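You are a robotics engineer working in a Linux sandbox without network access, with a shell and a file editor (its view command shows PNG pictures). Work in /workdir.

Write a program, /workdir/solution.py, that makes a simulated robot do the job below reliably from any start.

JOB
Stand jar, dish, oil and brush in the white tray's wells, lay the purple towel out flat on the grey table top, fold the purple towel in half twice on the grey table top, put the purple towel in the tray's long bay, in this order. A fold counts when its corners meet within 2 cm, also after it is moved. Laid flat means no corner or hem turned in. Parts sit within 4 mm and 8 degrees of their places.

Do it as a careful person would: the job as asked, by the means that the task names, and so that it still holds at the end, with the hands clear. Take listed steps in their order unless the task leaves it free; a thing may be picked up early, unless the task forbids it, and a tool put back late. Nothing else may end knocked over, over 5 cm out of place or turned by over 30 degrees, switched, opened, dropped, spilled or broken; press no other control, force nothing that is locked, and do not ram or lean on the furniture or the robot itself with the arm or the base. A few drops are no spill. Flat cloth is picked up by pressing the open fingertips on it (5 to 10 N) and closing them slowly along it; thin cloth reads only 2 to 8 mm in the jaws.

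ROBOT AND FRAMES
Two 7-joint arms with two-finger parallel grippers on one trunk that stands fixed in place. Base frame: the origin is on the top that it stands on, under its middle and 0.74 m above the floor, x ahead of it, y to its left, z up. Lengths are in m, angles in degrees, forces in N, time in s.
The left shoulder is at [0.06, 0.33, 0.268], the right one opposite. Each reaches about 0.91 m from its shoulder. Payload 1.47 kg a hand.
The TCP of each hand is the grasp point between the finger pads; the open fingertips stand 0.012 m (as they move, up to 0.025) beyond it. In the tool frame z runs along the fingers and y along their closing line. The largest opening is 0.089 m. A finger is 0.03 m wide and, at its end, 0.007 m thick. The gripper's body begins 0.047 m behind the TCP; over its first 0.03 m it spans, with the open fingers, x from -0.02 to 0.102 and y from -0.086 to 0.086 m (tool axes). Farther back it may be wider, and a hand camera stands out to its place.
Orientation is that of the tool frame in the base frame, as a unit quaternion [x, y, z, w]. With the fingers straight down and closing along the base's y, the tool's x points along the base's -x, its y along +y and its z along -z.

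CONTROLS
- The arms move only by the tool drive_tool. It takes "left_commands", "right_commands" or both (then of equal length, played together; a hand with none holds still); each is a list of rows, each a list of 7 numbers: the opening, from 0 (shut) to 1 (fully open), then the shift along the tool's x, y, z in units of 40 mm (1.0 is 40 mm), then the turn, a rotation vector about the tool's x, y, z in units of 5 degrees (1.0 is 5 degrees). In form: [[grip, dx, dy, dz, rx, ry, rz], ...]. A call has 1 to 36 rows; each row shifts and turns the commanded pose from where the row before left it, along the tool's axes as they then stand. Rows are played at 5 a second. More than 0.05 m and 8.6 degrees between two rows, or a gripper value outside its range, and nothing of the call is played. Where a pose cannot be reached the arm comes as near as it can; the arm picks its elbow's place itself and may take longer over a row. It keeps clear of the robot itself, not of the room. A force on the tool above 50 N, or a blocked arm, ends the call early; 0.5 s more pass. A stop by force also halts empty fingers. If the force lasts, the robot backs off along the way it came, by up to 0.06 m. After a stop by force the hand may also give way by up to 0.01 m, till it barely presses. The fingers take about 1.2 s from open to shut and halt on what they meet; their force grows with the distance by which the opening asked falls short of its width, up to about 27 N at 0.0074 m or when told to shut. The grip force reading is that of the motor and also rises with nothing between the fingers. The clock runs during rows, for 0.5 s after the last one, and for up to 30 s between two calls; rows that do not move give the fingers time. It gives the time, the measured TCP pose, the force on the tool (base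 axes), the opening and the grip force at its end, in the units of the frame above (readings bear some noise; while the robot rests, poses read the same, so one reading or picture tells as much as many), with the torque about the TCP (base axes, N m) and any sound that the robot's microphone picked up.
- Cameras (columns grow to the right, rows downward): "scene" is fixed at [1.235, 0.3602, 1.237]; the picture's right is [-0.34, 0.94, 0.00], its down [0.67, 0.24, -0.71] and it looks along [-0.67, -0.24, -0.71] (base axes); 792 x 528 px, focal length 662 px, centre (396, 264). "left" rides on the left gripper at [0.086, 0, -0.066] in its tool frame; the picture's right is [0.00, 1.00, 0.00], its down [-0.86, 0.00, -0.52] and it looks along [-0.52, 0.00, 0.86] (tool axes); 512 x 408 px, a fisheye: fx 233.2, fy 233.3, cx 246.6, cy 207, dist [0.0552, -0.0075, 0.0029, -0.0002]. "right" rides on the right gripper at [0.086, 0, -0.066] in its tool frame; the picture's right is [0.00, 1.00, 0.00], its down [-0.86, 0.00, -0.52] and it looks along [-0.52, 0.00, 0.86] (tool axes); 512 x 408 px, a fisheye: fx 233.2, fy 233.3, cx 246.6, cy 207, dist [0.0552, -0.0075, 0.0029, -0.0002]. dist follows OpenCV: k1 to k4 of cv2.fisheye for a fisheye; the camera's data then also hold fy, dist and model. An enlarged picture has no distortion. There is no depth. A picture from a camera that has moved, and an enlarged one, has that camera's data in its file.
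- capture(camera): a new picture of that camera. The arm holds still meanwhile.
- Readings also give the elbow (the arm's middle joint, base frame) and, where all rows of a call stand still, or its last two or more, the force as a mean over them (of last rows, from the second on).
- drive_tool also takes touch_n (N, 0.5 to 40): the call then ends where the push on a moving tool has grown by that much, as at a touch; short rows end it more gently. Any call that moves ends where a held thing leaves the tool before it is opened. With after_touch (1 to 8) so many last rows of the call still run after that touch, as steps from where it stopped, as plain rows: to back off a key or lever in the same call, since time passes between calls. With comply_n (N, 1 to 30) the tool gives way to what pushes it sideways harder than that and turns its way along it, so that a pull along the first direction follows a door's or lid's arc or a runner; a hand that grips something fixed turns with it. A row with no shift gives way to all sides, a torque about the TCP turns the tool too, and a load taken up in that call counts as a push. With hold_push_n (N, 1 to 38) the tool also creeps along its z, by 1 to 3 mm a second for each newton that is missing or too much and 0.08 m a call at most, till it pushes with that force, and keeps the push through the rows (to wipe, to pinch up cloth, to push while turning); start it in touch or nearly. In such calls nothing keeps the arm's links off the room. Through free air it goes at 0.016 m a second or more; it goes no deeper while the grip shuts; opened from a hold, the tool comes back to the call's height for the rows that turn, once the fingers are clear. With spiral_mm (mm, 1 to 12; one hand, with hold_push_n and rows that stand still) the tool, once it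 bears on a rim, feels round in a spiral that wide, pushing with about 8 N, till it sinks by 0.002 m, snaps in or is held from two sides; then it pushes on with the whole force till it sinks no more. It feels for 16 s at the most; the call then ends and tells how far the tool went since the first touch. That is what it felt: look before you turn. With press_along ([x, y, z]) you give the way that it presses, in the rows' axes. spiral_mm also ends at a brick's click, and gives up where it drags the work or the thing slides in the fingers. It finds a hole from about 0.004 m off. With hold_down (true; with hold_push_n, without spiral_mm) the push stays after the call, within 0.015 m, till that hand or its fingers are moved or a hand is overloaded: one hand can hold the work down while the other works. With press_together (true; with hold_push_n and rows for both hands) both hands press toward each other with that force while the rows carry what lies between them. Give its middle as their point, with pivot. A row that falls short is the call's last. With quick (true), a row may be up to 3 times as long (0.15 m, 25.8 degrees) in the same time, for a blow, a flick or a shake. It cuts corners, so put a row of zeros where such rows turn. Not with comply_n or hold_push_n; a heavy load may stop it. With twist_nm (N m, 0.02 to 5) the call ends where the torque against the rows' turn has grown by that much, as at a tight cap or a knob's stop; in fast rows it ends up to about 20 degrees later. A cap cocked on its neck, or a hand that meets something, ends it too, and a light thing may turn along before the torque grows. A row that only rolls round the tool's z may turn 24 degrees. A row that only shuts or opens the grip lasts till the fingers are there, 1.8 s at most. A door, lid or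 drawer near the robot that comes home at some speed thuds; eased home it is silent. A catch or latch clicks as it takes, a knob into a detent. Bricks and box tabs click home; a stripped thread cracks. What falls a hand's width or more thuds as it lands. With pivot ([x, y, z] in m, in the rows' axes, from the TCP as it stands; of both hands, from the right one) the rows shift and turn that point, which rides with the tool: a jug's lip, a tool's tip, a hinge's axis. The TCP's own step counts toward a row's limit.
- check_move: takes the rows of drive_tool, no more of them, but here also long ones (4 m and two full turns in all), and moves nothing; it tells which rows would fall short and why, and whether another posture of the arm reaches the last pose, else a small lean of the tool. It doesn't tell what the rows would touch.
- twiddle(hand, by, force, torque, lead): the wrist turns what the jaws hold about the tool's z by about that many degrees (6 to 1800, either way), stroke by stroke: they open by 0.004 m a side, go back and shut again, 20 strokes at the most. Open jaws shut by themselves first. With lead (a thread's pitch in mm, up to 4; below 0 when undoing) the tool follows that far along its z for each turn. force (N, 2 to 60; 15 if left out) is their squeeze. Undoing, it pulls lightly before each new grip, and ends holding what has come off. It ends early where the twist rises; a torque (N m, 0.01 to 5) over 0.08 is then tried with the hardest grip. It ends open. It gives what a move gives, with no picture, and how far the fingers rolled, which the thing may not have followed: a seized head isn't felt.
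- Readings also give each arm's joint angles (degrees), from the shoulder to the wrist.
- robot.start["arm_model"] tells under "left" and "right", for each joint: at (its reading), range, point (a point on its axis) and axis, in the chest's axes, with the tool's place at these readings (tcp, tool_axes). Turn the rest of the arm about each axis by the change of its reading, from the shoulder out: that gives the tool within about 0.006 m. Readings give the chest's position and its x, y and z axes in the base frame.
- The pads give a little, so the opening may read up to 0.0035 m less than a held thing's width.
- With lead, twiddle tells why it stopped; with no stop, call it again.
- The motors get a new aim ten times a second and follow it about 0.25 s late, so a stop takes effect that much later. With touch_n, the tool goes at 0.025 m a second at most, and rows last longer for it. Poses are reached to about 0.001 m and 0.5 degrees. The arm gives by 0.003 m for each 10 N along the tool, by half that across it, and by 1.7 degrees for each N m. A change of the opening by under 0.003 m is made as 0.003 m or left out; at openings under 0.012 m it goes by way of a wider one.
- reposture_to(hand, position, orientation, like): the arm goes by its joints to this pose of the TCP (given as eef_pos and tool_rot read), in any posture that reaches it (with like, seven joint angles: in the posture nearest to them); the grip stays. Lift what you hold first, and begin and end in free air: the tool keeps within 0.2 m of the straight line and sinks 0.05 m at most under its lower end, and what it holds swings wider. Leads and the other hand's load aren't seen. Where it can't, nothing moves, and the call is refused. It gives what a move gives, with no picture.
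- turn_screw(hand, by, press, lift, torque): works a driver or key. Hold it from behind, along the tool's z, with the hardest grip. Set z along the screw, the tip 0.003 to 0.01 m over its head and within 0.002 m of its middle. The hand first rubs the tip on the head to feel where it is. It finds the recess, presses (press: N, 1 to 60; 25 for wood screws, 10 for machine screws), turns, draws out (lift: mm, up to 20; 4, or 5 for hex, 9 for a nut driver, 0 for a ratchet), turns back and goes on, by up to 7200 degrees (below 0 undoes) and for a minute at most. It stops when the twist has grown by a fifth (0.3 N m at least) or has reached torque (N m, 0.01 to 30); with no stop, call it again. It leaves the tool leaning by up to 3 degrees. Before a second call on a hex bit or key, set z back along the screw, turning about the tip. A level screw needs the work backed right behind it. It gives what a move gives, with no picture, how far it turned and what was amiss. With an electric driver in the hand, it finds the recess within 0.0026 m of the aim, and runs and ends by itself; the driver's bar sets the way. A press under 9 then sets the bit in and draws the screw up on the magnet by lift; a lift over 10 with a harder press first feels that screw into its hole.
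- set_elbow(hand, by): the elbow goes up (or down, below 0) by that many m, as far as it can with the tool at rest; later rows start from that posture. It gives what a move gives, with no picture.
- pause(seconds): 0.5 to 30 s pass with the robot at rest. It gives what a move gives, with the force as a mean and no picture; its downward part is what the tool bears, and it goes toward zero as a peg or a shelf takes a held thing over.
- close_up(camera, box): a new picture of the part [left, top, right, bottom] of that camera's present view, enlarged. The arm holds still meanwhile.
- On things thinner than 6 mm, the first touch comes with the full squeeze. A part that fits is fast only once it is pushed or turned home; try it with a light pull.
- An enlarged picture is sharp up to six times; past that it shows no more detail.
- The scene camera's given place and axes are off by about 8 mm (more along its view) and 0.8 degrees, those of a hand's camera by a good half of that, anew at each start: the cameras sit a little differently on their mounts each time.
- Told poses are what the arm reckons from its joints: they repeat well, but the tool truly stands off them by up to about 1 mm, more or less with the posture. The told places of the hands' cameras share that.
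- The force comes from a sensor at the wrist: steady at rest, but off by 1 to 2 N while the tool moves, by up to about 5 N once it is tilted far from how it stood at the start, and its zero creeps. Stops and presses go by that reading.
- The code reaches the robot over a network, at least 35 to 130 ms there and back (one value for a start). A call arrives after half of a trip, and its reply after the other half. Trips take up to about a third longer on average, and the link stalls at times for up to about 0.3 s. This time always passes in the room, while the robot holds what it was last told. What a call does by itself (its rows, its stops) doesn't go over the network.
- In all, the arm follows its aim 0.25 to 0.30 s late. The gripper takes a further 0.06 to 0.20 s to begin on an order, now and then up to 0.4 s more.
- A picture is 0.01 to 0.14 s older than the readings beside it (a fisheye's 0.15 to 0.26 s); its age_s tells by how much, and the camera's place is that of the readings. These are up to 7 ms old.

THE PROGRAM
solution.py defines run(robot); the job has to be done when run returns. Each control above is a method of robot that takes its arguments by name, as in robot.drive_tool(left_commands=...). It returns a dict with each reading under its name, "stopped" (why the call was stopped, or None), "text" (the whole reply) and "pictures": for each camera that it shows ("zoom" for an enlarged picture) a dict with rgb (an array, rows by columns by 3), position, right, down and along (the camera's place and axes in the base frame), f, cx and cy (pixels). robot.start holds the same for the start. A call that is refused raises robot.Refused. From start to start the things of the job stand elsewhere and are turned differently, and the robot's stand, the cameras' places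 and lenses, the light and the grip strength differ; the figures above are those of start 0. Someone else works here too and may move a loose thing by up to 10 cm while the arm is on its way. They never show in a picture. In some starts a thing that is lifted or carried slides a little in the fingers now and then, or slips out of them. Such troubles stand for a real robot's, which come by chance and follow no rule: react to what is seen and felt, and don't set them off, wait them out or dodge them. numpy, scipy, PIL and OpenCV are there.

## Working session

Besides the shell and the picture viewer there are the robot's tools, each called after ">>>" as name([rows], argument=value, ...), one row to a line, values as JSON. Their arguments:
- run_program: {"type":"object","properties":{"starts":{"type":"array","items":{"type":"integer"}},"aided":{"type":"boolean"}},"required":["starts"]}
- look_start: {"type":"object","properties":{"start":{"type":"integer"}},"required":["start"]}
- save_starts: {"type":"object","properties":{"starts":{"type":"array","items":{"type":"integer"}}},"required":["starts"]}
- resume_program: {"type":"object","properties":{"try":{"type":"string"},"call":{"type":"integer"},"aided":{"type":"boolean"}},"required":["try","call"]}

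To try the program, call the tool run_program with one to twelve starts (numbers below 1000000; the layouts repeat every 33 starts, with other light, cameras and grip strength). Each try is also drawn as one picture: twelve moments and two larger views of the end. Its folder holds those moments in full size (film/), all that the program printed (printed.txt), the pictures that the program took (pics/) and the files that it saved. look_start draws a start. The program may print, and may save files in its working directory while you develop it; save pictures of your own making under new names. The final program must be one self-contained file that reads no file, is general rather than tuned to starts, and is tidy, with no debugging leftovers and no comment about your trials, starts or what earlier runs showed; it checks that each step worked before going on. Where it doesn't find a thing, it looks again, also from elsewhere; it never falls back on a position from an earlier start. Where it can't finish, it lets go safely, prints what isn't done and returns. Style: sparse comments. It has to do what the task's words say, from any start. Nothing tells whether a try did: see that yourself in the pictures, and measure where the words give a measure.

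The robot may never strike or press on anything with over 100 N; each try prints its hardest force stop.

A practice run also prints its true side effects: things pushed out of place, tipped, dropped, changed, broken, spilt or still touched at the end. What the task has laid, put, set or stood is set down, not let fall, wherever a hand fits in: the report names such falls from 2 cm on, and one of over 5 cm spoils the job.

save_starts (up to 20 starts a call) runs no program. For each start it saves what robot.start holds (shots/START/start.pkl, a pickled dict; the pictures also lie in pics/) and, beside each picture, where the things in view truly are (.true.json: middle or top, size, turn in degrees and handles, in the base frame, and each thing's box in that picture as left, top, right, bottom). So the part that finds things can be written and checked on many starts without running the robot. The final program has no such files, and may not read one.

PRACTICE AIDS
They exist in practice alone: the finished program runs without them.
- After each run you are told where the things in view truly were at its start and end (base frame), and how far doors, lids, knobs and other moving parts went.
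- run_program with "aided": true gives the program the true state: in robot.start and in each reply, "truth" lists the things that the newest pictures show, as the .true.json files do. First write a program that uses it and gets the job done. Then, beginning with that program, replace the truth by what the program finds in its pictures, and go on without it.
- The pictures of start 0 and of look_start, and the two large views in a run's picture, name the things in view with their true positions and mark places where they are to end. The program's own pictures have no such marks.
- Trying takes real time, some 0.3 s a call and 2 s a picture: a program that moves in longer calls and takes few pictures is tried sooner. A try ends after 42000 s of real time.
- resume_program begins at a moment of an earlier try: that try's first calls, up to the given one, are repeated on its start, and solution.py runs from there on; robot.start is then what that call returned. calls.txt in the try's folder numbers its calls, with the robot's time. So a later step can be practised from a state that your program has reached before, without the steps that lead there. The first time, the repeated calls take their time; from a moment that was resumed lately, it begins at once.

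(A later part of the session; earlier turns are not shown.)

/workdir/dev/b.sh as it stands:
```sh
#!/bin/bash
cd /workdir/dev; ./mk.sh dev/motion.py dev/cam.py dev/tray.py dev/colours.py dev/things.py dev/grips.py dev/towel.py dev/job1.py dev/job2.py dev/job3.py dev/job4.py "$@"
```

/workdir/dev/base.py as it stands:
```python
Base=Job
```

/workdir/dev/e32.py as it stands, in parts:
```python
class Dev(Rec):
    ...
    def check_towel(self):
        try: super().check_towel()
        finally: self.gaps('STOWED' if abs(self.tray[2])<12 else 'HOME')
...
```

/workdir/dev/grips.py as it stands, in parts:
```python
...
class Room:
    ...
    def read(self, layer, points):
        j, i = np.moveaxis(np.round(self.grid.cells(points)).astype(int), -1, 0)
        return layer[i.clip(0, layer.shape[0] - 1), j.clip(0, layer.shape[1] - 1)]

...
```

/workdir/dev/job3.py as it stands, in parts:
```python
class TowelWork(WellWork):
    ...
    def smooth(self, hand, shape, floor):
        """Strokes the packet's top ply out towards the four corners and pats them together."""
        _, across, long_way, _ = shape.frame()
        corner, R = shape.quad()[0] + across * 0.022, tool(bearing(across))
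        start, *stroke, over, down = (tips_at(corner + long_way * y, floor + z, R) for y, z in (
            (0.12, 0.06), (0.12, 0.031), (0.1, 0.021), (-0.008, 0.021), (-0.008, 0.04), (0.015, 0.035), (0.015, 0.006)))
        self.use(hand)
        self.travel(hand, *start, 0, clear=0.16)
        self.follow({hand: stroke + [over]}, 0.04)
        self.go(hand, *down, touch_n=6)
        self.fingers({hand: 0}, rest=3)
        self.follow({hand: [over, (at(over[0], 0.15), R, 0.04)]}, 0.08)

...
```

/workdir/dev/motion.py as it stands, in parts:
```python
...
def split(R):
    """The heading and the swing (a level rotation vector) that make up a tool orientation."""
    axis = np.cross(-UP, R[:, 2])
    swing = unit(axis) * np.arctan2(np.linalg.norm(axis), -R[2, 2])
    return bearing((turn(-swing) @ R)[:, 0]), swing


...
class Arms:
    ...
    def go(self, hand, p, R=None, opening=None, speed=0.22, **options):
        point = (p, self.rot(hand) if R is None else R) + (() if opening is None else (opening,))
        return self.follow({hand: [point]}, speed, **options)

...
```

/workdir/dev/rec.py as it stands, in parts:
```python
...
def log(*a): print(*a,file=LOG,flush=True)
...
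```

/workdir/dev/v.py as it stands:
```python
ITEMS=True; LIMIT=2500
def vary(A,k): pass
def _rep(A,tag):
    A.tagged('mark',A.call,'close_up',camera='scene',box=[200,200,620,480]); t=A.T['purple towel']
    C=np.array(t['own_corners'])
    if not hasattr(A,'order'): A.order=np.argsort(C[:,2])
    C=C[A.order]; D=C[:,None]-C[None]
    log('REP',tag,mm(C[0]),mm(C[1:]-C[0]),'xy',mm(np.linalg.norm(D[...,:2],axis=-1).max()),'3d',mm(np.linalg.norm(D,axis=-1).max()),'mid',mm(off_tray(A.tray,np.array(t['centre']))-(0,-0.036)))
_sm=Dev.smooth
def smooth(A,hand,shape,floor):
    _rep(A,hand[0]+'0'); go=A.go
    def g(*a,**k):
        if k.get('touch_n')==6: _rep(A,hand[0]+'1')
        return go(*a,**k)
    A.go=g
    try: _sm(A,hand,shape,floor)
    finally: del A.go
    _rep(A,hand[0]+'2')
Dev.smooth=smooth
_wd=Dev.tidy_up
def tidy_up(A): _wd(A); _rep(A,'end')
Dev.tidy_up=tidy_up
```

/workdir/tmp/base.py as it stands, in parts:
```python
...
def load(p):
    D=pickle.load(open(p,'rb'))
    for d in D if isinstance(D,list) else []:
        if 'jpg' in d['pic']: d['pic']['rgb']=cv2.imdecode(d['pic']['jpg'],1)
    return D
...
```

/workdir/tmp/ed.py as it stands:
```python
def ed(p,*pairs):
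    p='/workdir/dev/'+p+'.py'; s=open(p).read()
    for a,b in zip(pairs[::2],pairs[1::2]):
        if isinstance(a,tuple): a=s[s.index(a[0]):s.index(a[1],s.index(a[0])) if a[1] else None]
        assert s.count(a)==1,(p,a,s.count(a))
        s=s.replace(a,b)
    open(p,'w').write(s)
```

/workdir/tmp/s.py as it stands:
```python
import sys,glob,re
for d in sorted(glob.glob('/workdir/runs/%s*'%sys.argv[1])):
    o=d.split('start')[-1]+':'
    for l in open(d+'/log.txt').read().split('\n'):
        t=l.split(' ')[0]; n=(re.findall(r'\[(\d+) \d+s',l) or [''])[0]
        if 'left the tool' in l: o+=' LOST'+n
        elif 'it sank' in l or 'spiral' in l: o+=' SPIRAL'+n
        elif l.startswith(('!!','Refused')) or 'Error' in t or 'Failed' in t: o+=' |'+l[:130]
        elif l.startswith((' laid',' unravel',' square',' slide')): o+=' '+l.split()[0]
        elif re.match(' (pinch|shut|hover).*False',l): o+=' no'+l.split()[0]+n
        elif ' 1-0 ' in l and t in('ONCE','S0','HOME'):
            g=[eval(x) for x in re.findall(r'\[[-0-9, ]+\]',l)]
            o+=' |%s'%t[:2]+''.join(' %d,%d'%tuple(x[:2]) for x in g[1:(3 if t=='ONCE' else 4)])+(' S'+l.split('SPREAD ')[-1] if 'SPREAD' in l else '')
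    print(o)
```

>>> run_program(starts=[0,31,12,22,10,9,1,2,4,5,6,7], aided=true)

```text
start 0: the program ran to its end; ended at 959 s after 505 calls; force stops 0; side effects: none; picture: runs/068_start0/film.png
truly, at the start (base frame, m): manicure tray middle [0.312, 0.238, 0.009], turned -98.0 degrees; hand cream jar middle [0.237, -0.255, 0.024], turned 22.0 degrees; dappen dish middle [0.228, -0.388, 0.02], turned -107.0 degrees; cuticle oil bottle middle [0.316, -0.495, 0.044], turned 0.0 degrees; dust brush middle [0.199, -0.51, 0.013], turned -85.0 degrees; purple towel middle [0.48, -0.365, 0.022], its own corners [[0.4, -0.291, 0.027], [0.607, -0.33, 0.004], [0.48, -0.478, 0.003], [0.477, -0.289, 0.007]], 27% lying open; grey table top top [0.225, -0.05, 0.0], turned 90.0 degrees; tray's long bay top [0.276, 0.243, 0.004], turned -98.0 degrees
truly, at the end (base frame, m): manicure tray middle [0.357, 0.275, 0.009], turned 2.0 degrees; hand cream jar middle [0.288, 0.408, 0.023], turned 35.0 degrees; dappen dish middle [0.344, 0.41, 0.019], turned -109.0 degrees; cuticle oil bottle middle [0.389, 0.411, 0.042], turned -26.0 degrees; dust brush middle [0.429, 0.413, 0.042], turned 180.0 degrees; purple towel middle [0.364, 0.241, 0.016], its own corners [[0.309, 0.14, 0.028], [0.309, 0.133, 0.02], [0.313, 0.131, 0.013], [0.31, 0.136, 0.007]], 27% lying open; grey table top top [0.225, -0.05, 0.0], turned 90.0 degrees; tray's long bay top [0.358, 0.239, 0.004], turned 2.0 degrees; care board middle [0.279, -0.385, 0.003], turned 93.0 degrees
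EXC                              ^^^^^^^^^^^
AttributeError: 'NoneType' object has no attribute 'frame'

start 31: the program ran to its end; ended at 901 s after 504 calls; force stops 0; side effects: none; picture: runs/068_start31/film.png
truly, at the start (base frame, m): manicure tray middle [0.383, 0.263, 0.009], turned -69.0 degrees; hand cream jar middle [0.23, -0.28, 0.025], turned -60.0 degrees; dappen dish middle [0.26, -0.37, 0.021], turned -102.0 degrees; cuticle oil bottle middle [0.364, -0.292, 0.025], turned 15.0 degrees; dust brush middle [0.365, -0.411, 0.016], turned 68.0 degrees; purple towel middle [0.448, -0.343, 0.021], its own corners [[0.374, -0.27, 0.023], [0.572, -0.307, 0.004], [0.447, -0.457, 0.003], [0.443, -0.268, 0.003]], 26% lying open; grey table top top [0.225, -0.05, 0.0], turned 90.0 degrees; tray's long bay top [0.349, 0.25, 0.004], turned -69.0 degrees; care board middle [0.267, -0.372, 0.003], turned 87.0 degrees
truly, at the end (base frame, m): manicure tray middle [0.358, 0.275, 0.009], turned 2.0 degrees; hand cream jar middle [0.29, 0.408, 0.023], turned -50.0 degrees; dappen dish middle [0.346, 0.409, 0.019], turned -101.0 degrees; cuticle oil bottle middle [0.391, 0.411, 0.042], turned -15.0 degrees; dust brush middle [0.43, 0.413, 0.042], turned 12.0 degrees; purple towel middle [0.365, 0.239, 0.016], its own corners [[0.311, 0.138, 0.03], [0.312, 0.131, 0.021], [0.311, 0.129, 0.014], [0.309, 0.134, 0.007]], 27% lying open; grey table top top [0.225, -0.05, 0.0], turned 90.0 degrees; tray's long bay top [0.359, 0.239, 0.004], turned 2.0 degrees; care board middle [0.267, -0.372, 0.003], turned 87.0 degrees
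truly, parts that move: pink order box inner wall turns from 90 (shut) to 0 (open) degrees: -0 at the start, -0 to -0 on the way, -0 at the end
EXC                              ^^^^^^^^^^^
AttributeError: 'NoneType' object has no attribute 'frame'

start 12: the program ran to its end; ended at 946 s after 522 calls; force stops 0; side effects: none; picture: runs/068_start12/film.png
truly, at the start (base frame, m): manicure tray middle [0.436, 0.254, 0.009], turned -1.0 degrees; hand cream jar middle [0.244, -0.257, 0.025], turned 124.0 degrees; dappen dish middle [0.214, -0.489, 0.02], turned -167.0 degrees; cuticle oil bottle middle [0.3, -0.347, 0.044], turned 16.0 degrees; dust brush middle [0.308, -0.413, 0.038], turned -156.0 degrees; purple towel middle [0.466, -0.383, 0.022], its own corners [[0.399, -0.296, 0.027], [0.597, -0.37, 0.004], [0.446, -0.495, 0.003], [0.476, -0.308, 0.007]], 27% lying open; grey table top top [0.225, -0.05, 0.0], turned 90.0 degrees; tray's long bay top [0.436, 0.218, 0.004], turned -1.0 degrees; care board middle [0.261, -0.364, 0.003], turned 79.0 degrees
truly, at the end (base frame, m): manicure tray middle [0.373, 0.28, 0.009], turned -1.0 degrees; hand cream jar middle [0.311, 0.415, 0.023], turned 128.0 degrees; dappen dish middle [0.366, 0.415, 0.019], turned -166.0 degrees; cuticle oil bottle middle [0.412, 0.415, 0.042], turned 12.0 degrees; dust brush middle [0.452, 0.414, 0.042], turned -166.0 degrees; purple towel middle [0.375, 0.247, 0.016], its own corners [[0.309, 0.154, 0.026], [0.305, 0.146, 0.022], [0.314, 0.145, 0.013], [0.316, 0.146, 0.007]], 28% lying open; grey table top top [0.225, -0.05, 0.0], turned 90.0 degrees; tray's long bay top [0.373, 0.244, 0.004], turned -1.0 degrees; care board middle [0.261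, -0.364, 0.003], turned 79.0 degrees
EXC                              ^^^^^^^^^^^
AttributeError: 'NoneType' object has no attribute 'frame'

start 22: the program ran to its end; ended at 915 s after 503 calls; force stops 0; side effects: none; picture: runs/068_start22/film.png
truly, at the start (base frame, m): manicure tray middle [0.338, 0.302, 0.009], turned 4.0 degrees; hand cream jar middle [0.259, -0.338, 0.025], turned 126.0 degrees; dappen dish middle [0.215, -0.422, 0.018], turned -176.0 degrees; cuticle oil bottle middle [0.377, -0.452, 0.015], turned 94.0 degrees; dust brush middle [0.268, -0.475, 0.044], turned 0.0 degrees; purple towel middle [0.479, -0.397, 0.022], its own corners [[0.394, -0.327, 0.027], [0.604, -0.355, 0.004], [0.485, -0.51, 0.003], [0.471, -0.321, 0.007]], 27% lying open; grey table top top [0.225, -0.05, 0.0], turned 90.0 degrees; tray's long bay top [0.34, 0.267, 0.004], turned 4.0 degrees
truly, at the end (base frame, m): manicure tray middle [0.374, 0.275, 0.009], turned -1.0 degrees; hand cream jar middle [0.311, 0.41, 0.023], turned 127.0 degrees; dappen dish middle [0.368, 0.41, 0.019], turned -175.0 degrees; cuticle oil bottle middle [0.412, 0.41, 0.042], turned 65.0 degrees; dust brush middle [0.45, 0.409, 0.042], turned -1.0 degrees; purple towel middle [0.374, 0.239, 0.016], its own corners [[0.31, 0.147, 0.025], [0.307, 0.136, 0.02], [0.317, 0.133, 0.013], [0.317, 0.136, 0.007]], 29% lying open; grey table top top [0.225, -0.05, 0.0], turned 90.0 degrees; tray's long bay top [0.374, 0.239, 0.004], turned -1.0 degrees; care board middle [0.279, -0.353, 0.003], turned 84.0 degrees
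EXC                              ^^^^^^^^^^^
AttributeError: 'NoneType' object has no attribute 'frame'

start 10: the program ran to its end; ended at 965 s after 544 calls; force stops 0; side effects: none; picture: runs/068_start10/film.png
truly, at the start (base frame, m): manicure tray middle [0.32, 0.268, 0.009], turned -116.0 degrees; hand cream jar middle [0.272, -0.26, 0.025], turned 85.0 degrees; dappen dish middle [0.221, -0.374, 0.021], turned 59.0 degrees; cuticle oil bottle middle [0.179, -0.241, 0.013], turned 86.0 degrees; dust brush middle [0.297, -0.463, 0.044], turned -113.0 degrees; purple towel middle [0.46, -0.417, 0.022], its own corners [[0.388, -0.335, 0.027], [0.59, -0.395, 0.004], [0.448, -0.53, 0.003], [0.465, -0.341, 0.007]], 27% lying open; grey table top top [0.225, -0.05, 0.0], turned 90.0 degrees; tray's long bay top [0.287, 0.284, 0.004], turned -116.0 degrees
truly, at the end (base frame, m): manicure tray middle [0.371, 0.278, 0.009], turned -2.0 degrees; hand cream jar middle [0.311, 0.415, 0.023], turned 82.0 degrees; dappen dish middle [0.367, 0.413, 0.019], turned 50.0 degrees; cuticle oil bottle middle [0.412, 0.412, 0.042], turned 88.0 degrees; dust brush middle [0.452, 0.411, 0.042], turned -117.0 degrees; purple towel middle [0.377, 0.248, 0.016], its own corners [[0.311, 0.15, 0.03], [0.32, 0.143, 0.019], [0.315, 0.144, 0.013], [0.311, 0.151, 0.007]], 27% lying open; grey table top top [0.225, -0.05, 0.0], turned 90.0 degrees; tray's long bay top [0.37, 0.242, 0.004], turned -2.0 degrees; care board middle [0.265, -0.345, 0.003], turned 85.0 degrees
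EXC                              ^^^^^^^^^^^
AttributeError: 'NoneType' object has no attribute 'frame'

start 9: the program ran to its end; ended at 933 s after 517 calls; force stops 0; side effects: none; picture: runs/068_start9/film.png
truly, at the start (base frame, m): manicure tray middle [0.366, 0.306, 0.009], turned -130.0 degrees; hand cream jar middle [0.224, -0.309, 0.025], turned 15.0 degrees; dappen dish middle [0.245, -0.386, 0.021], turned 177.0 degrees; cuticle oil bottle middle [0.181, -0.524, 0.013], turned -90.0 degrees; dust brush middle [0.318, -0.395, 0.038], turned -108.0 degrees; purple towel middle [0.48, -0.375, 0.022], its own corners [[0.395, -0.306, 0.027], [0.605, -0.331, 0.004], [0.488, -0.488, 0.003], [0.472, -0.299, 0.007]], 27% lying open; grey table top top [0.225, -0.05, 0.0], turned 90.0 degrees; tray's long bay top [0.338, 0.329, 0.004], turned -130.0 degrees; care board middle [0.26, -0.381, 0.003], turned 94.0 degrees
truly, at the end (base frame, m): manicure tray middle [0.37, 0.274, 0.009], turned 0.0 degrees; hand cream jar middle [0.305, 0.408, 0.023], turned 18.0 degrees; dappen dish middle [0.361, 0.409, 0.019], turned 178.0 degrees; cuticle oil bottle middle [0.406, 0.409, 0.042], turned 151.0 degrees; dust brush middle [0.446, 0.408, 0.042], turned -107.0 degrees; purple towel middle [0.375, 0.237, 0.016], its own corners [[0.312, 0.138, 0.03], [0.318, 0.129, 0.022], [0.317, 0.133, 0.014], [0.313, 0.139, 0.007]], 27% lying open; grey table top top [0.225, -0.05, 0.0], turned 90.0 degrees; tray's long bay top [0.37, 0.238, 0.004], turned 0.0 degrees; care board middle [0.26, -0.381, 0.003], turned 94.0 degrees
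EXC                              ^^^^^^^^^^^
AttributeError: 'NoneType' object has no attribute 'frame'

start 1: the program ran to its end; ended at 1049 s after 585 calls; force stops 0; side effects: none; picture: runs/068_start1/film.png
truly, at the start (base frame, m): manicure tray middle [0.381, 0.318, 0.009], turned 128.0 degrees; hand cream jar middle [0.305, -0.239, 0.024], turned 135.0 degrees; dappen dish middle [0.221, -0.237, 0.019], turned -144.0 degrees; cuticle oil bottle middle [0.24, -0.321, 0.044], turned -180.0 degrees; dust brush middle [0.353, -0.425, 0.012], turned 86.0 degrees; purple towel middle [0.481, -0.392, 0.022], its own corners [[0.407, -0.31, 0.027], [0.61, -0.367, 0.004], [0.471, -0.505, 0.003], [0.484, -0.315, 0.007]], 27% lying open; grey table top top [0.225, -0.05, 0.0], turned 90.0 degrees; tray's long bay top [0.41, 0.34, 0.004], turned 128.0 degrees; care board middle [0.265, -0.37, 0.003], turned 90.0 degrees
truly, at the end (base frame, m): manicure tray middle [0.354, 0.27, 0.009], turned 3.0 degrees; hand cream jar middle [0.282, 0.401, 0.023], turned 132.0 degrees; dappen dish middle [0.339, 0.404, 0.019], turned -151.0 degrees; cuticle oil bottle middle [0.383, 0.406, 0.042], turned 160.0 degrees; dust brush middle [0.423, 0.407, 0.042], turned 48.0 degrees; purple towel middle [0.356, 0.233, 0.016], its own corners [[0.301, 0.132, 0.03], [0.3, 0.124, 0.021], [0.303, 0.125, 0.013], [0.302, 0.13, 0.007]], 27% lying open; grey table top top [0.225, -0.05, 0.0], turned 90.0 degrees; tray's long bay top [0.356, 0.234, 0.004], turned 3.0 degrees; care board middle [0.265, -0.37, 0.003], turned 90.0 degrees
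EXC                              ^^^^^^^^^^^
AttributeError: 'NoneType' object has no attribute 'frame'

start 2: the program ran to its end; ended at 978 s after 516 calls; force stops 0; side effects: none; picture: runs/068_start2/film.png
truly, at the start (base frame, m): manicure tray middle [0.451, 0.306, 0.009], turned 164.0 degrees; hand cream jar middle [0.268, -0.288, 0.025], turned 87.0 degrees; dappen dish middle [0.299, -0.407, 0.021], turned 96.0 degrees; cuticle oil bottle middle [0.247, -0.351, 0.044], turned 55.0 degrees; dust brush middle [0.174, -0.485, 0.012], turned 73.0 degrees; purple towel middle [0.473, -0.371, 0.022], its own corners [[0.4, -0.289, 0.027], [0.603, -0.349, 0.004], [0.461, -0.484, 0.003], [0.477, -0.295, 0.007]], 28% lying open; grey table top top [0.225, -0.05, 0.0], turned 90.0 degrees; tray's long bay top [0.461, 0.341, 0.004], turned 164.0 degrees; care board middle [0.263, -0.373, 0.003], turned 87.0 degrees
truly, at the end (base frame, m): manicure tray middle [0.36, 0.273, 0.009], turned 2.0 degrees; hand cream jar middle [0.291, 0.405, 0.023], turned 106.0 degrees; dappen dish middle [0.347, 0.408, 0.019], turned 105.0 degrees; cuticle oil bottle middle [0.392, 0.409, 0.042], turned 40.0 degrees; dust brush middle [0.432, 0.411, 0.042], turned 29.0 degrees; purple towel middle [0.363, 0.238, 0.016], its own corners [[0.3, 0.138, 0.029], [0.298, 0.136, 0.021], [0.305, 0.134, 0.013], [0.3, 0.143, 0.007]], 26% lying open; grey table top top [0.225, -0.05, 0.0], turned 90.0 degrees; tray's long bay top [0.361, 0.237, 0.004], turned 2.0 degrees; care board middle [0.263, -0.373, 0.003], turned 87.0 degrees
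EXC                              ^^^^^^^^^^^
AttributeError: 'NoneType' object has no attribute 'frame'

start 4: the program ran to its end; ended at 925 s after 505 calls; force stops 0; side effects: none; picture: runs/068_start4/film.png
truly, at the start (base frame, m): manicure tray middle [0.322, 0.293, 0.009], turned -109.0 degrees; hand cream jar middle [0.225, -0.28, 0.025], turned 108.0 degrees; dappen dish middle [0.232, -0.465, 0.02], turned 86.0 degrees; cuticle oil bottle middle [0.21, -0.355, 0.044], turned 161.0 degrees; dust brush middle [0.296, -0.449, 0.044], turned -155.0 degrees; purple towel middle [0.451, -0.332, 0.022], its own corners [[0.358, -0.274, 0.027], [0.57, -0.274, 0.004], [0.472, -0.444, 0.003], [0.434, -0.258, 0.007]], 27% lying open; grey table top top [0.225, -0.05, 0.0], turned 90.0 degrees; tray's long bay top [0.288, 0.304, 0.004], turned -109.0 degrees
truly, at the end (base frame, m): manicure tray middle [0.364, 0.269, 0.009], turned 2.0 degrees; hand cream jar middle [0.295, 0.402, 0.023], turned 109.0 degrees; dappen dish middle [0.351, 0.404, 0.019], turned 55.0 degrees; cuticle oil bottle middle [0.396, 0.406, 0.042], turned 151.0 degrees; dust brush middle [0.436, 0.407, 0.042], turned -155.0 degrees; purple towel middle [0.37, 0.231, 0.016], its own corners [[0.311, 0.129, 0.028], [0.312, 0.123, 0.021], [0.317, 0.124, 0.013], [0.313, 0.132, 0.007]], 27% lying open; grey table top top [0.225, -0.05, 0.0], turned 90.0 degrees; tray's long bay top [0.365, 0.233, 0.004], turned 2.0 degrees; care board middle [0.251, -0.36, 0.003], turned 108.0 degrees
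EXC                              ^^^^^^^^^^^
AttributeError: 'NoneType' object has no attribute 'frame'

start 5: the program ran to its end; ended at 951 s after 517 calls; force stops 0; side effects: none; picture: runs/068_start5/film.png
truly, at the start (base frame, m): manicure tray middle [0.352, 0.275, 0.009], turned -164.0 degrees; hand cream jar middle [0.303, -0.233, 0.024], turned 0.0 degrees; dappen dish middle [0.294, -0.327, 0.021], turned -174.0 degrees; cuticle oil bottle middle [0.236, -0.318, 0.044], turned 121.0 degrees; dust brush middle [0.242, -0.455, 0.044], turned 85.0 degrees; purple towel middle [0.446, -0.392, 0.022], its own corners [[0.361, -0.324, 0.027], [0.571, -0.348, 0.004], [0.454, -0.505, 0.003], [0.438, -0.317, 0.007]], 27% lying open; grey table top top [0.225, -0.05, 0.0], turned 90.0 degrees; tray's long bay top [0.342, 0.31, 0.004], turned -164.0 degrees; care board middle [0.25, -0.36, 0.003], turned 85.0 degrees
truly, at the end (base frame, m): manicure tray middle [0.362, 0.268, 0.009], turned 1.0 degrees; hand cream jar middle [0.295, 0.401, 0.023], turned 20.0 degrees; dappen dish middle [0.349, 0.402, 0.019], turned -172.0 degrees; cuticle oil bottle middle [0.396, 0.404, 0.042], turned 119.0 degrees; dust brush middle [0.436, 0.404, 0.042], turned 79.0 degrees; purple towel middle [0.366, 0.236, 0.016], its own corners [[0.301, 0.138, 0.03], [0.302, 0.133, 0.02], [0.305, 0.131, 0.013], [0.304, 0.138, 0.007]], 27% lying open; grey table top top [0.225, -0.05, 0.0], turned 90.0 degrees; tray's long bay top [0.363, 0.232, 0.004], turned 1.0 degrees; care board middle [0.25, -0.36, 0.003], turned 85.0 degrees
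EXC                              ^^^^^^^^^^^
AttributeError: 'NoneType' object has no attribute 'frame'

start 6: the program ran to its end; ended at 998 s after 534 calls; force stops 0; side effects: none; picture: runs/068_start6/film.png
truly, at the start (base frame, m): manicure tray middle [0.351, 0.305, 0.009], turned -156.0 degrees; hand cream jar middle [0.309, -0.33, 0.023], turned -167.0 degrees; dappen dish middle [0.208, -0.439, 0.019], turned -94.0 degrees; cuticle oil bottle middle [0.221, -0.29, 0.044], turned -7.0 degrees; dust brush middle [0.263, -0.44, 0.044], turned 95.0 degrees; purple towel middle [0.478, -0.366, 0.022], its own corners [[0.41, -0.28, 0.027], [0.609, -0.349, 0.004], [0.462, -0.478, 0.003], [0.486, -0.29, 0.007]], 27% lying open; grey table top top [0.225, -0.05, 0.0], turned 90.0 degrees; tray's long bay top [0.336, 0.338, 0.004], turned -156.0 degrees
truly, at the end (base frame, m): manicure tray middle [0.371, 0.279, 0.009], turned 0.0 degrees; hand cream jar middle [0.306, 0.413, 0.023], turned -153.0 degrees; dappen dish middle [0.361, 0.414, 0.019], turned -13.0 degrees; cuticle oil bottle middle [0.407, 0.414, 0.042], turned -3.0 degrees; dust brush middle [0.444, 0.413, 0.042], turned 109.0 degrees; purple towel middle [0.374, 0.244, 0.016], its own corners [[0.308, 0.155, 0.024], [0.315, 0.137, 0.022], [0.313, 0.14, 0.013], [0.313, 0.142, 0.007]], 27% lying open; grey table top top [0.225, -0.05, 0.0], turned 90.0 degrees; tray's long bay top [0.371, 0.243, 0.004], turned 0.0 degrees; care board middle [0.254, -0.345, 0.003], turned 95.0 degrees
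EXC                              ^^^^^^^^^^^
AttributeError: 'NoneType' object has no attribute 'frame'

start 7: the program ran to its end; ended at 934 s after 508 calls; force stops 0; side effects: none; picture: runs/068_start7/film.png
truly, at the start (base frame, m): manicure tray middle [0.397, 0.309, 0.009], turned 33.0 degrees; hand cream jar middle [0.214, -0.238, 0.024], turned 135.0 degrees; dappen dish middle [0.239, -0.335, 0.021], turned 76.0 degrees; cuticle oil bottle middle [0.34, -0.42, 0.013], turned -91.0 degrees; dust brush middle [0.216, -0.474, 0.044], turned -154.0 degrees; purple towel middle [0.471, -0.399, 0.022], its own corners [[0.374, -0.348, 0.027], [0.585, -0.331, 0.004], [0.501, -0.508, 0.003], [0.448, -0.326, 0.007]], 27% lying open; grey table top top [0.225, -0.05, 0.0], turned 90.0 degrees; tray's long bay top [0.416, 0.278, 0.004], turned 33.0 degrees; care board middle [0.242, -0.37, 0.003], turned 91.0 degrees
truly, at the end (base frame, m): manicure tray middle [0.366, 0.274, 0.009], turned 0.0 degrees; hand cream jar middle [0.301, 0.409, 0.023], turned 113.0 degrees; dappen dish middle [0.357, 0.409, 0.019], turned 83.0 degrees; cuticle oil bottle middle [0.403, 0.41, 0.042], turned -135.0 degrees; dust brush middle [0.442, 0.41, 0.042], turned -153.0 degrees; purple towel middle [0.365, 0.239, 0.016], its own corners [[0.301, 0.147, 0.026], [0.298, 0.137, 0.021], [0.305, 0.135, 0.013], [0.304, 0.137, 0.007]], 27% lying open; grey table top top [0.225, -0.05, 0.0], turned 90.0 degrees; tray's long bay top [0.366, 0.238, 0.004], turned 0.0 degrees; care board middle [0.242, -0.37, 0.003], turned 91.0 degrees
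EXC                              ^^^^^^^^^^^
AttributeError: 'NoneType' object has no attribute 'frame'
```

```bash
cd /workdir && sed -i 's/try: super().check_towel()/try: return super().check_towel()/' dev/e32.py; cat > tmp/r.py <<'E'
import sys,glob,re
for d in sorted(glob.glob('/workdir/runs/%s*'%sys.argv[1])):
    L=open(d+'/log.txt').read().split('\n'); o=d.split('start')[-1]+':'
    for i,l in enumerate(L):
        if l.startswith('ONCE'): o+=' z'+re.findall(r'z (\[.*?\])',l)[0].replace(' ','')+' w'+''.join(' '+re.findall(r' w (\S+)',x)[0] for x in L[i+1:i+6] if ' w ' in x)
        if l.startswith('REP'):
            t=l.split(' ')[1]; g=re.findall(r'\[[-0-9, ]+\]',l); xy,d3=re.findall(r'xy (\d+) 3d (\d+)',l)[0]
            o+=' |%s %s%s %s/%s'%(t,(g[1]+g[2]).replace(' ','') if t in sys.argv[2:] else '',g[3].replace(' ',''),xy,d3)+(' y%d'%eval(g[0])[1] if t[1] in '01' else '')+(' mid'+g[4] if t=='end' else '')
    print(o)
E
python3 tmp/r.py 068 r2; python3 tmp/s.py 068 | cut -c1-150
```

```text
0: z[3,8,14,3] w 12.1/6 10.9/1 |r0 [1,0,23] 8/23 y-188 |r1 [2,-2,21] 8/21 y-190 |r2 [2,-8,6][-2,-3,13][2,-3,21] 8/21 |l0 [-1,4,21] 10/21 y136
1: z[3,9,14,3] w 11.7/0 9.3/4 |r0 [-2,-1,21] 8/21 y-192 |r1 [-1,-5,20] 8/21 y-196 |r2 [1,-7,6][-2,-8,14][-1,-4,21] 8/21 |l0 [-1,2,23] 8/23 y130
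10: z[3,9,15,3] w 12.0/6 10.3/2 |r0 [1,-2,23] 11/23 y-180 |r1 [0,-4,21] 9/21 y-181 |r2 [3,-8,6][8,-6,12][1,-3,21] 10/21 |l0 [0,-1,23] 12/23 y151
12: z[3,18,14,3] w 13.7/12 14.1/12 |r0 [-2,6,21] 14/22 y-185 |r1 [-2,3,20] 11/20 y-186 |r2 [-2,-4,6][-8,-8,15][-3,2,20] 11/20 |l0 [-7,8,19] 11/22 y146
2: z[3,8,15,3] w 11.2/8 9.1/4 |r0 [2,-5,22] 11/23 y-190 |r1 [3,-7,21] 12/22 y-191 |r2 [6,-10,6][-1,-7,14][2,-7,21] 12/22 |l0 [0,-5,22] 10/23 y143
22: z[3,18,14,3] w 13.3/12 11.9/9 |r0 [-2,6,21] 14/22 y-185 |r1 [-1,4,20] 13/20 y-186 |r2 [-1,-6,6][-6,-8,16][-2,2,19] 11/19 |l0 [-7,11,18] 16/22 y136
31: z[3,9,14,3] w 11.6/6 10.5/2 |r0 [3,-1,23] 6/23 y-189 |r1 [4,-3,21] 7/22 y-190 |r2 [1,-7,7][1,-3,14][4,-2,21] 7/21 |l0 [2,4,23] 9/23 y134
4: z[3,9,14,3] w 10.0/6 9.2/4 |r0 [0,-3,20] 9/20 y-191 |r1 [0,-5,20] 9/21 y-193 |r2 [3,-9,6][-2,-8,14][0,-6,20] 9/21 |l0 [-2,-3,21] 9/21 y132
5: z[3,9,15,3] w 10.9/3 10.9/2 |r0 [-2,-1,23] 8/23 y-195 |r1 [-1,-5,20] 9/21 y-195 |r2 [1,-9,6][-2,-5,13][-1,-5,20] 9/21 |l0 [-3,0,23] 8/23 y138
6: z[3,18,14,3] w 12.9/10 9.6/1 |r0 [0,12,23] 22/26 y-183 |r1 [1,5,18] 14/19 y-184 |r2 [0,-5,6][2,-10,14][0,5,18] 15/19 |l0 [-5,13,17] 19/22 y142
7: z[3,19,14,3] w 13.2/9 13.2/9 |r0 [2,6,20] 16/21 y-185 |r1 [1,4,19] 13/19 y-188 |r2 [2,-6,6][-1,-9,15][2,4,19] 13/20 |l0 [-3,10,19] 13/22 y137
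9: z[3,9,14,3] w 10.5/12 8.8/6 |r0 [1,-6,22] 12/23 y-185 |r1 [1,-8,21] 12/22 y-185 |r2 [3,-9,7][5,-11,15][1,-8,21] 12/22 |l0 [-1,-1,23] 11/23 y139
0: slide laid |ON -3,-10 3,-8 |S0 -4,0 2,-8 2,-3 S8 |AttributeError: 'NoneType' object has no attribute 'frame'
1: LOST222 nohover slide slide laid |ON -4,-12 1,-7 |S0 -1,-4 1,-7 -1,-4 S8 |AttributeError: 'NoneType' object has no attribute 'frame'
10: slide laid square |ON 7,-12 4,-8 |S0 7,-3 3,-8 1,-3 S10 |AttributeError: 'NoneType' object has no attribute 'frame'
12: slide slide laid |ON -3,-10 -2,-5 |S0 -5,-10 -2,-4 -3,2 S11 |AttributeError: 'NoneType' object has no attribute 'frame'
2: slide laid |ON -6,-14 7,-10 |S0 -3,0 6,-10 2,-7 S12 |AttributeError: 'NoneType' object has no attribute 'frame'
22: slide laid |ON -2,-9 0,-6 |S0 -4,-10 -1,-6 -2,2 S11 |AttributeError: 'NoneType' object has no attribute 'frame'
31: slide laid |ON -3,-11 2,-6 |S0 -3,-1 1,-7 4,-2 S7 |AttributeError: 'NoneType' object has no attribute 'frame'
4: slide laid |ON -3,-12 4,-8 |S0 -2,-2 3,-9 0,-6 S9 |AttributeError: 'NoneType' object has no attribute 'frame'
5: slide laid |ON -1,-15 2,-8 |S0 -1,0 1,-9 -1,-5 S9 |AttributeError: 'NoneType' object has no attribute 'frame'
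6: noshut138 slide laid |ON 0,-10 1,-5 |S0 2,-15 0,-5 0,5 S15 |AttributeError: 'NoneType' object has no attribute 'frame'
7: noshut62 slide laid |ON -2,-10 2,-7 |S0 -3,-13 2,-6 2,4 S13 |AttributeError: 'NoneType' object has no attribute 'frame'
9: slide laid |ON 1,-13 4,-8 |S0 4,-3 3,-9 1,-8 S12 |AttributeError: 'NoneType' object has no attribute 'frame'
```

```bash
cd /workdir && python3 - <<'E'
import glob,re,pickle,cv2,numpy as np
for d in sorted(glob.glob('/workdir/runs/06[48]_*')):
    L=open(d+'/log.txt').read().split('\n')
    i=[k for k,l in enumerate(L) if l.startswith('ONCE')][-1]
    j=[k for k,l in enumerate(L[:i]) if l.startswith(' pinch')][-1]
    print(d[14:],re.findall(r'z (\[.*?\])',L[i])[0],L[j].split('True')[1][:95],'|',re.findall(r'w \S+',L[j+1]),'|',L[j-2].split('true')[1],L[j-3].split('true')[1])
ims=[]
for s in (6,7,5,4):
    D=pickle.load(open('/workdir/runs/068_start%d/views.pkl'%s,'rb'))
    c=[k for k,d in enumerate(D) if d['tag']=='corner']
    col=[cv2.resize(cv2.imdecode(D[k]['pic']['jpg'],1),(350,350)) for k in (c[-4],c[-1])]
    ims.append(np.vstack(col))
cv2.imwrite('/workdir/tmp/zz.png',np.hstack(ims)[...,::-1])
E
```

```text
064_start0 [4, 8, 14, 3]  left [572, 205] hd -88 w 4.4/4 dz -2 right [587, -165] hd 92 w 6.0/11 dz -2 | ['w 4.4/4', 'w 5.6/11'] |  [0, -2, 7]  [-2, 2, 3]
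064_start10 [3, 9, 14, 3]  left [565, 199] hd -87 w 5.5/5 dz -2 right [584, -169] hd 93 w 6.0/10 dz -2 | ['w 4.8/4', 'w 5.5/9'] |  [1, 1, 9]  [-1, 6, 3]
064_start12 [3, 18, 14, 3]  left [583, 203] hd -90 w 6.1/10 dz -2 right [582, -163] hd 90 w 6.1/8 dz -2 | ['w 6.1/8', 'w 6.1/8'] |  [-1, -2, 3]  [-1, 4, 3]
064_start14 [3, 9, 14, 3]  left [568, 206] hd -87 w 6.5/11 dz -2 right [585, -162] hd 93 w 6.5/9 dz -2 | ['w 4.4/5', 'w 6.1/8'] |  [1, -3, 8]  [-2, 4, 3]
064_start16 [3, 9, 14, 3]  left [576, 206] hd -89 w 4.3/6 dz -2 right [585, -164] hd 91 w 6.0/11 dz -1 | ['w 4.0/6', 'w 5.6/11'] |  [0, -1, 5]  [-2, 6, 3]
064_start19 [3, 8, 15, 3]  left [569, 203] hd -88 w 3.2/17 dz -1 right [585, -165] hd 92 w 5.8/11 dz -1 | ['w 3.2/18', 'w 5.8/11'] |  [0, 0, 9]  [-2, 5, 3]
064_start22 [3, 18, 14, 3]  left [582, 201] hd -90 w 6.1/9 dz -2 right [585, -167] hd 90 w 6.1/10 dz -2 | ['w 6.1/9', 'w 5.8/8'] |  [-1, -2, 3]  [-2, 7, 3]
064_start3 [3, 9, 15, 3]  left [569, 196] hd -87 w 3.2/24 dz -2 right [588, -170] hd 93 w 5.8/12 dz -2 | ['w 3.2/24', 'w 5.8/12'] |  [1, 1, 9]  [-2, 2, 3]
064_start30 [3, 9, 15, 3]  left [575, 199] hd -89 w 3.6/10 dz -2 right [584, -168] hd 91 w 5.5/11 dz -2 | ['w 3.6/10', 'w 5.5/11'] |  [1, 1, 9]  [-1, 6, 3]
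064_start31 [3, 9, 15, 3]  left [568, 204] hd -87 w 6.5/10 dz -2 right [589, -163] hd 93 w 6.1/9 dz -2 | ['w 4.8/5', 'w 6.1/8'] |  [1, -2, 8]  [-3, 4, 3]
064_start8 [3, 9, 14, 3]  left [573, 207] hd -88 w 4.4/8 dz -2 right [588, -164] hd 92 w 6.1/9 dz -2 | ['w 4.4/4', 'w 6.1/8'] |  [0, -2, 6]  [-2, 5, 3]
064_start9 [4, 8, 14, 3]  left [583, 202] hd -90 w 4.5/6 dz -1 right [587, -168] hd 90 w 6.0/10 dz -2 | ['w 4.5/5', 'w 5.5/10'] |  [-1, 0, 8]  [-1, 5, 3]
068_start0 [3, 8, 14, 3]  left [569, 206] hd -88 w 4.1/10 dz -2 right [584, -162] hd 92 w 6.0/11 dz -2 | ['w 3.6/10', 'w 5.6/10'] |  [0, -2, 8]  [-2, 5, 3]
068_start1 [3, 9, 14, 3]  left [568, 203] hd -87 w 3.3/22 dz -2 right [587, -165] hd 93 w 5.7/12 dz -2 | ['w 3.3/22', 'w 5.7/11'] |  [0, 0, 9]  [-2, 5, 3]
068_start10 [3, 9, 15, 3]  left [572, 210] hd -90 w 5.5/6 dz -2 right [575, -161] hd 90 w 6.0/10 dz -2 | ['w 4.8/4', 'w 6.0/8'] |  [-1, 0, 9]  [-3, 4, 3]
068_start12 [3, 18, 14, 3]  left [584, 199] hd -90 w 6.1/12 dz -2 right [584, -166] hd 90 w 6.1/11 dz -2 | ['w 5.7/10', 'w 5.7/11'] |  [0, -3, 3]  [-1, 5, 3]
068_start2 [3, 8, 15, 3]  left [572, 205] hd -88 w 4.4/5 dz -2 right [585, -163] hd 92 w 6.0/11 dz -2 | ['w 4.4/5', 'w 5.7/10'] |  [0, 0, 7]  [-1, 4, 3]
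068_start22 [3, 18, 14, 3]  left [583, 199] hd -90 w 6.1/9 dz -2 right [582, -170] hd 90 w 6.1/12 dz -2 | ['w 6.1/9', 'w 5.8/10'] |  [-1, -3, 3]  [-2, 7, 3]
068_start31 [3, 9, 14, 3]  left [568, 205] hd -88 w 4.4/4 dz -2 right [582, -163] hd 92 w 6.1/9 dz -1 | ['w 4.4/4', 'w 5.4/9'] |  [1, -3, 9]  [-2, 5, 3]
068_start4 [3, 9, 14, 3]  left [577, 199] hd -88 w 3.5/10 dz -2 right [586, -169] hd 92 w 5.7/12 dz -2 | ['w 3.5/10', 'w 5.7/11'] |  [0, 0, 9]  [-1, 7, 3]
068_start5 [3, 9, 15, 3]  left [570, 202] hd -87 w 4.4/4 dz -2 right [586, -165] hd 93 w 5.4/12 dz -2 | ['w 4.4/4', 'w 5.4/11'] |  [0, -3, 7]  [-2, 3, 3]
068_start6 [3, 18, 14, 3]  left [584, 202] hd -90 w 5.9/11 dz -2 right [585, -164] hd 90 w 5.9/12 dz -2 | ['w 5.6/10', 'w 5.6/12'] |  [0, -2, 3]  [-1, 6, 3]
068_start7 [3, 19, 14, 3]  left [582, 198] hd -90 w 6.0/10 dz -3 right [583, -167] hd 90 w 6.0/10 dz -2 | ['w 6.0/8', 'w 6.0/6'] |  [0, -2, 3]  [-2, 5, 3]
068_start9 [3, 9, 14, 3]  left [575, 207] hd -89 w 4.7/8 dz -1 right [584, -164] hd 91 w 6.0/9 dz -2 | ['w 4.5/6', 'w 5.5/9'] |  [-2, -1, 9]  [-2, 5, 3]
```

View /workdir/tmp/zz.png

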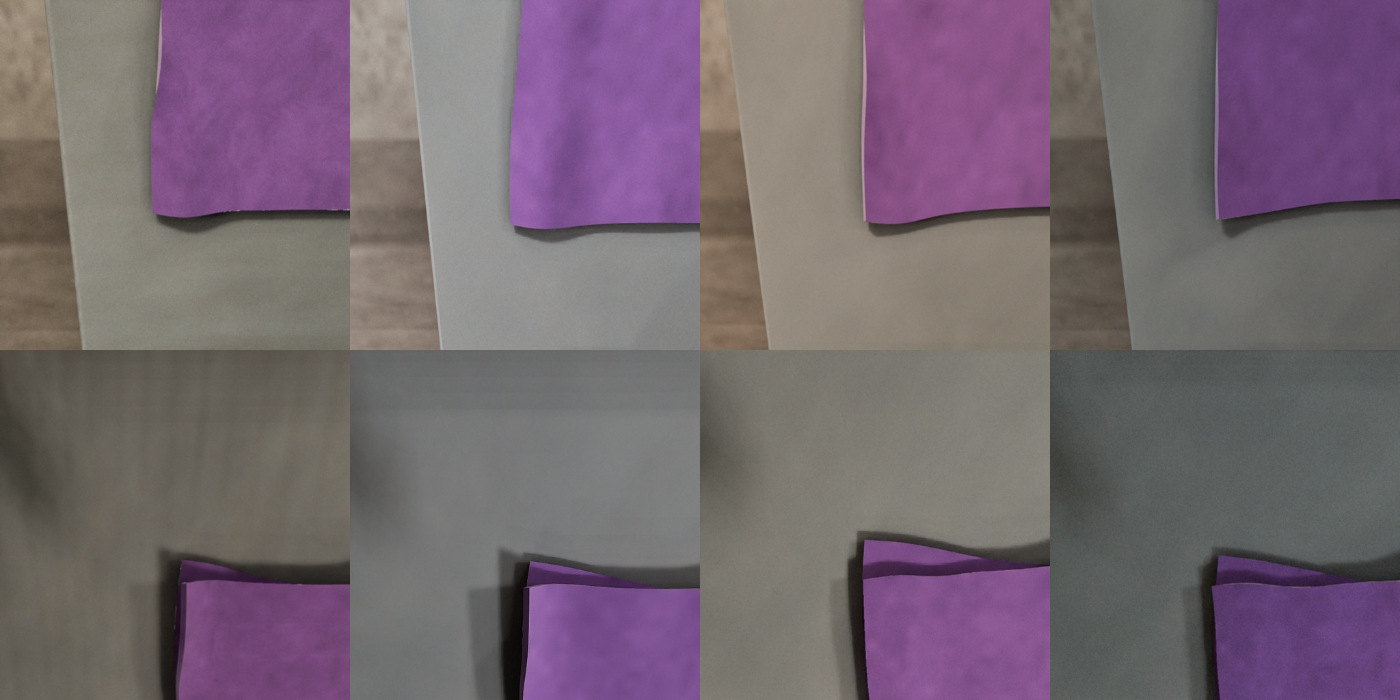

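```bash
cd /workdir && python3 - <<'E'
exec(open('/workdir/tmp/ed.py').read())
ed('job3','self.go(hand, *down, touch_n=6)','self.go(hand, *down, touch_n=15)','(0.015, 0.035), (0.015, 0.006)','(0.012, 0.035), (0.012, 0.002)')
ed('v',"k.get('touch_n')==6","k.get('touch_n')==15")
E
dev/b.sh dev/base.py dev/rec.py dev/e32.py dev/v.py
```

```text
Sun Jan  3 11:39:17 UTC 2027
```

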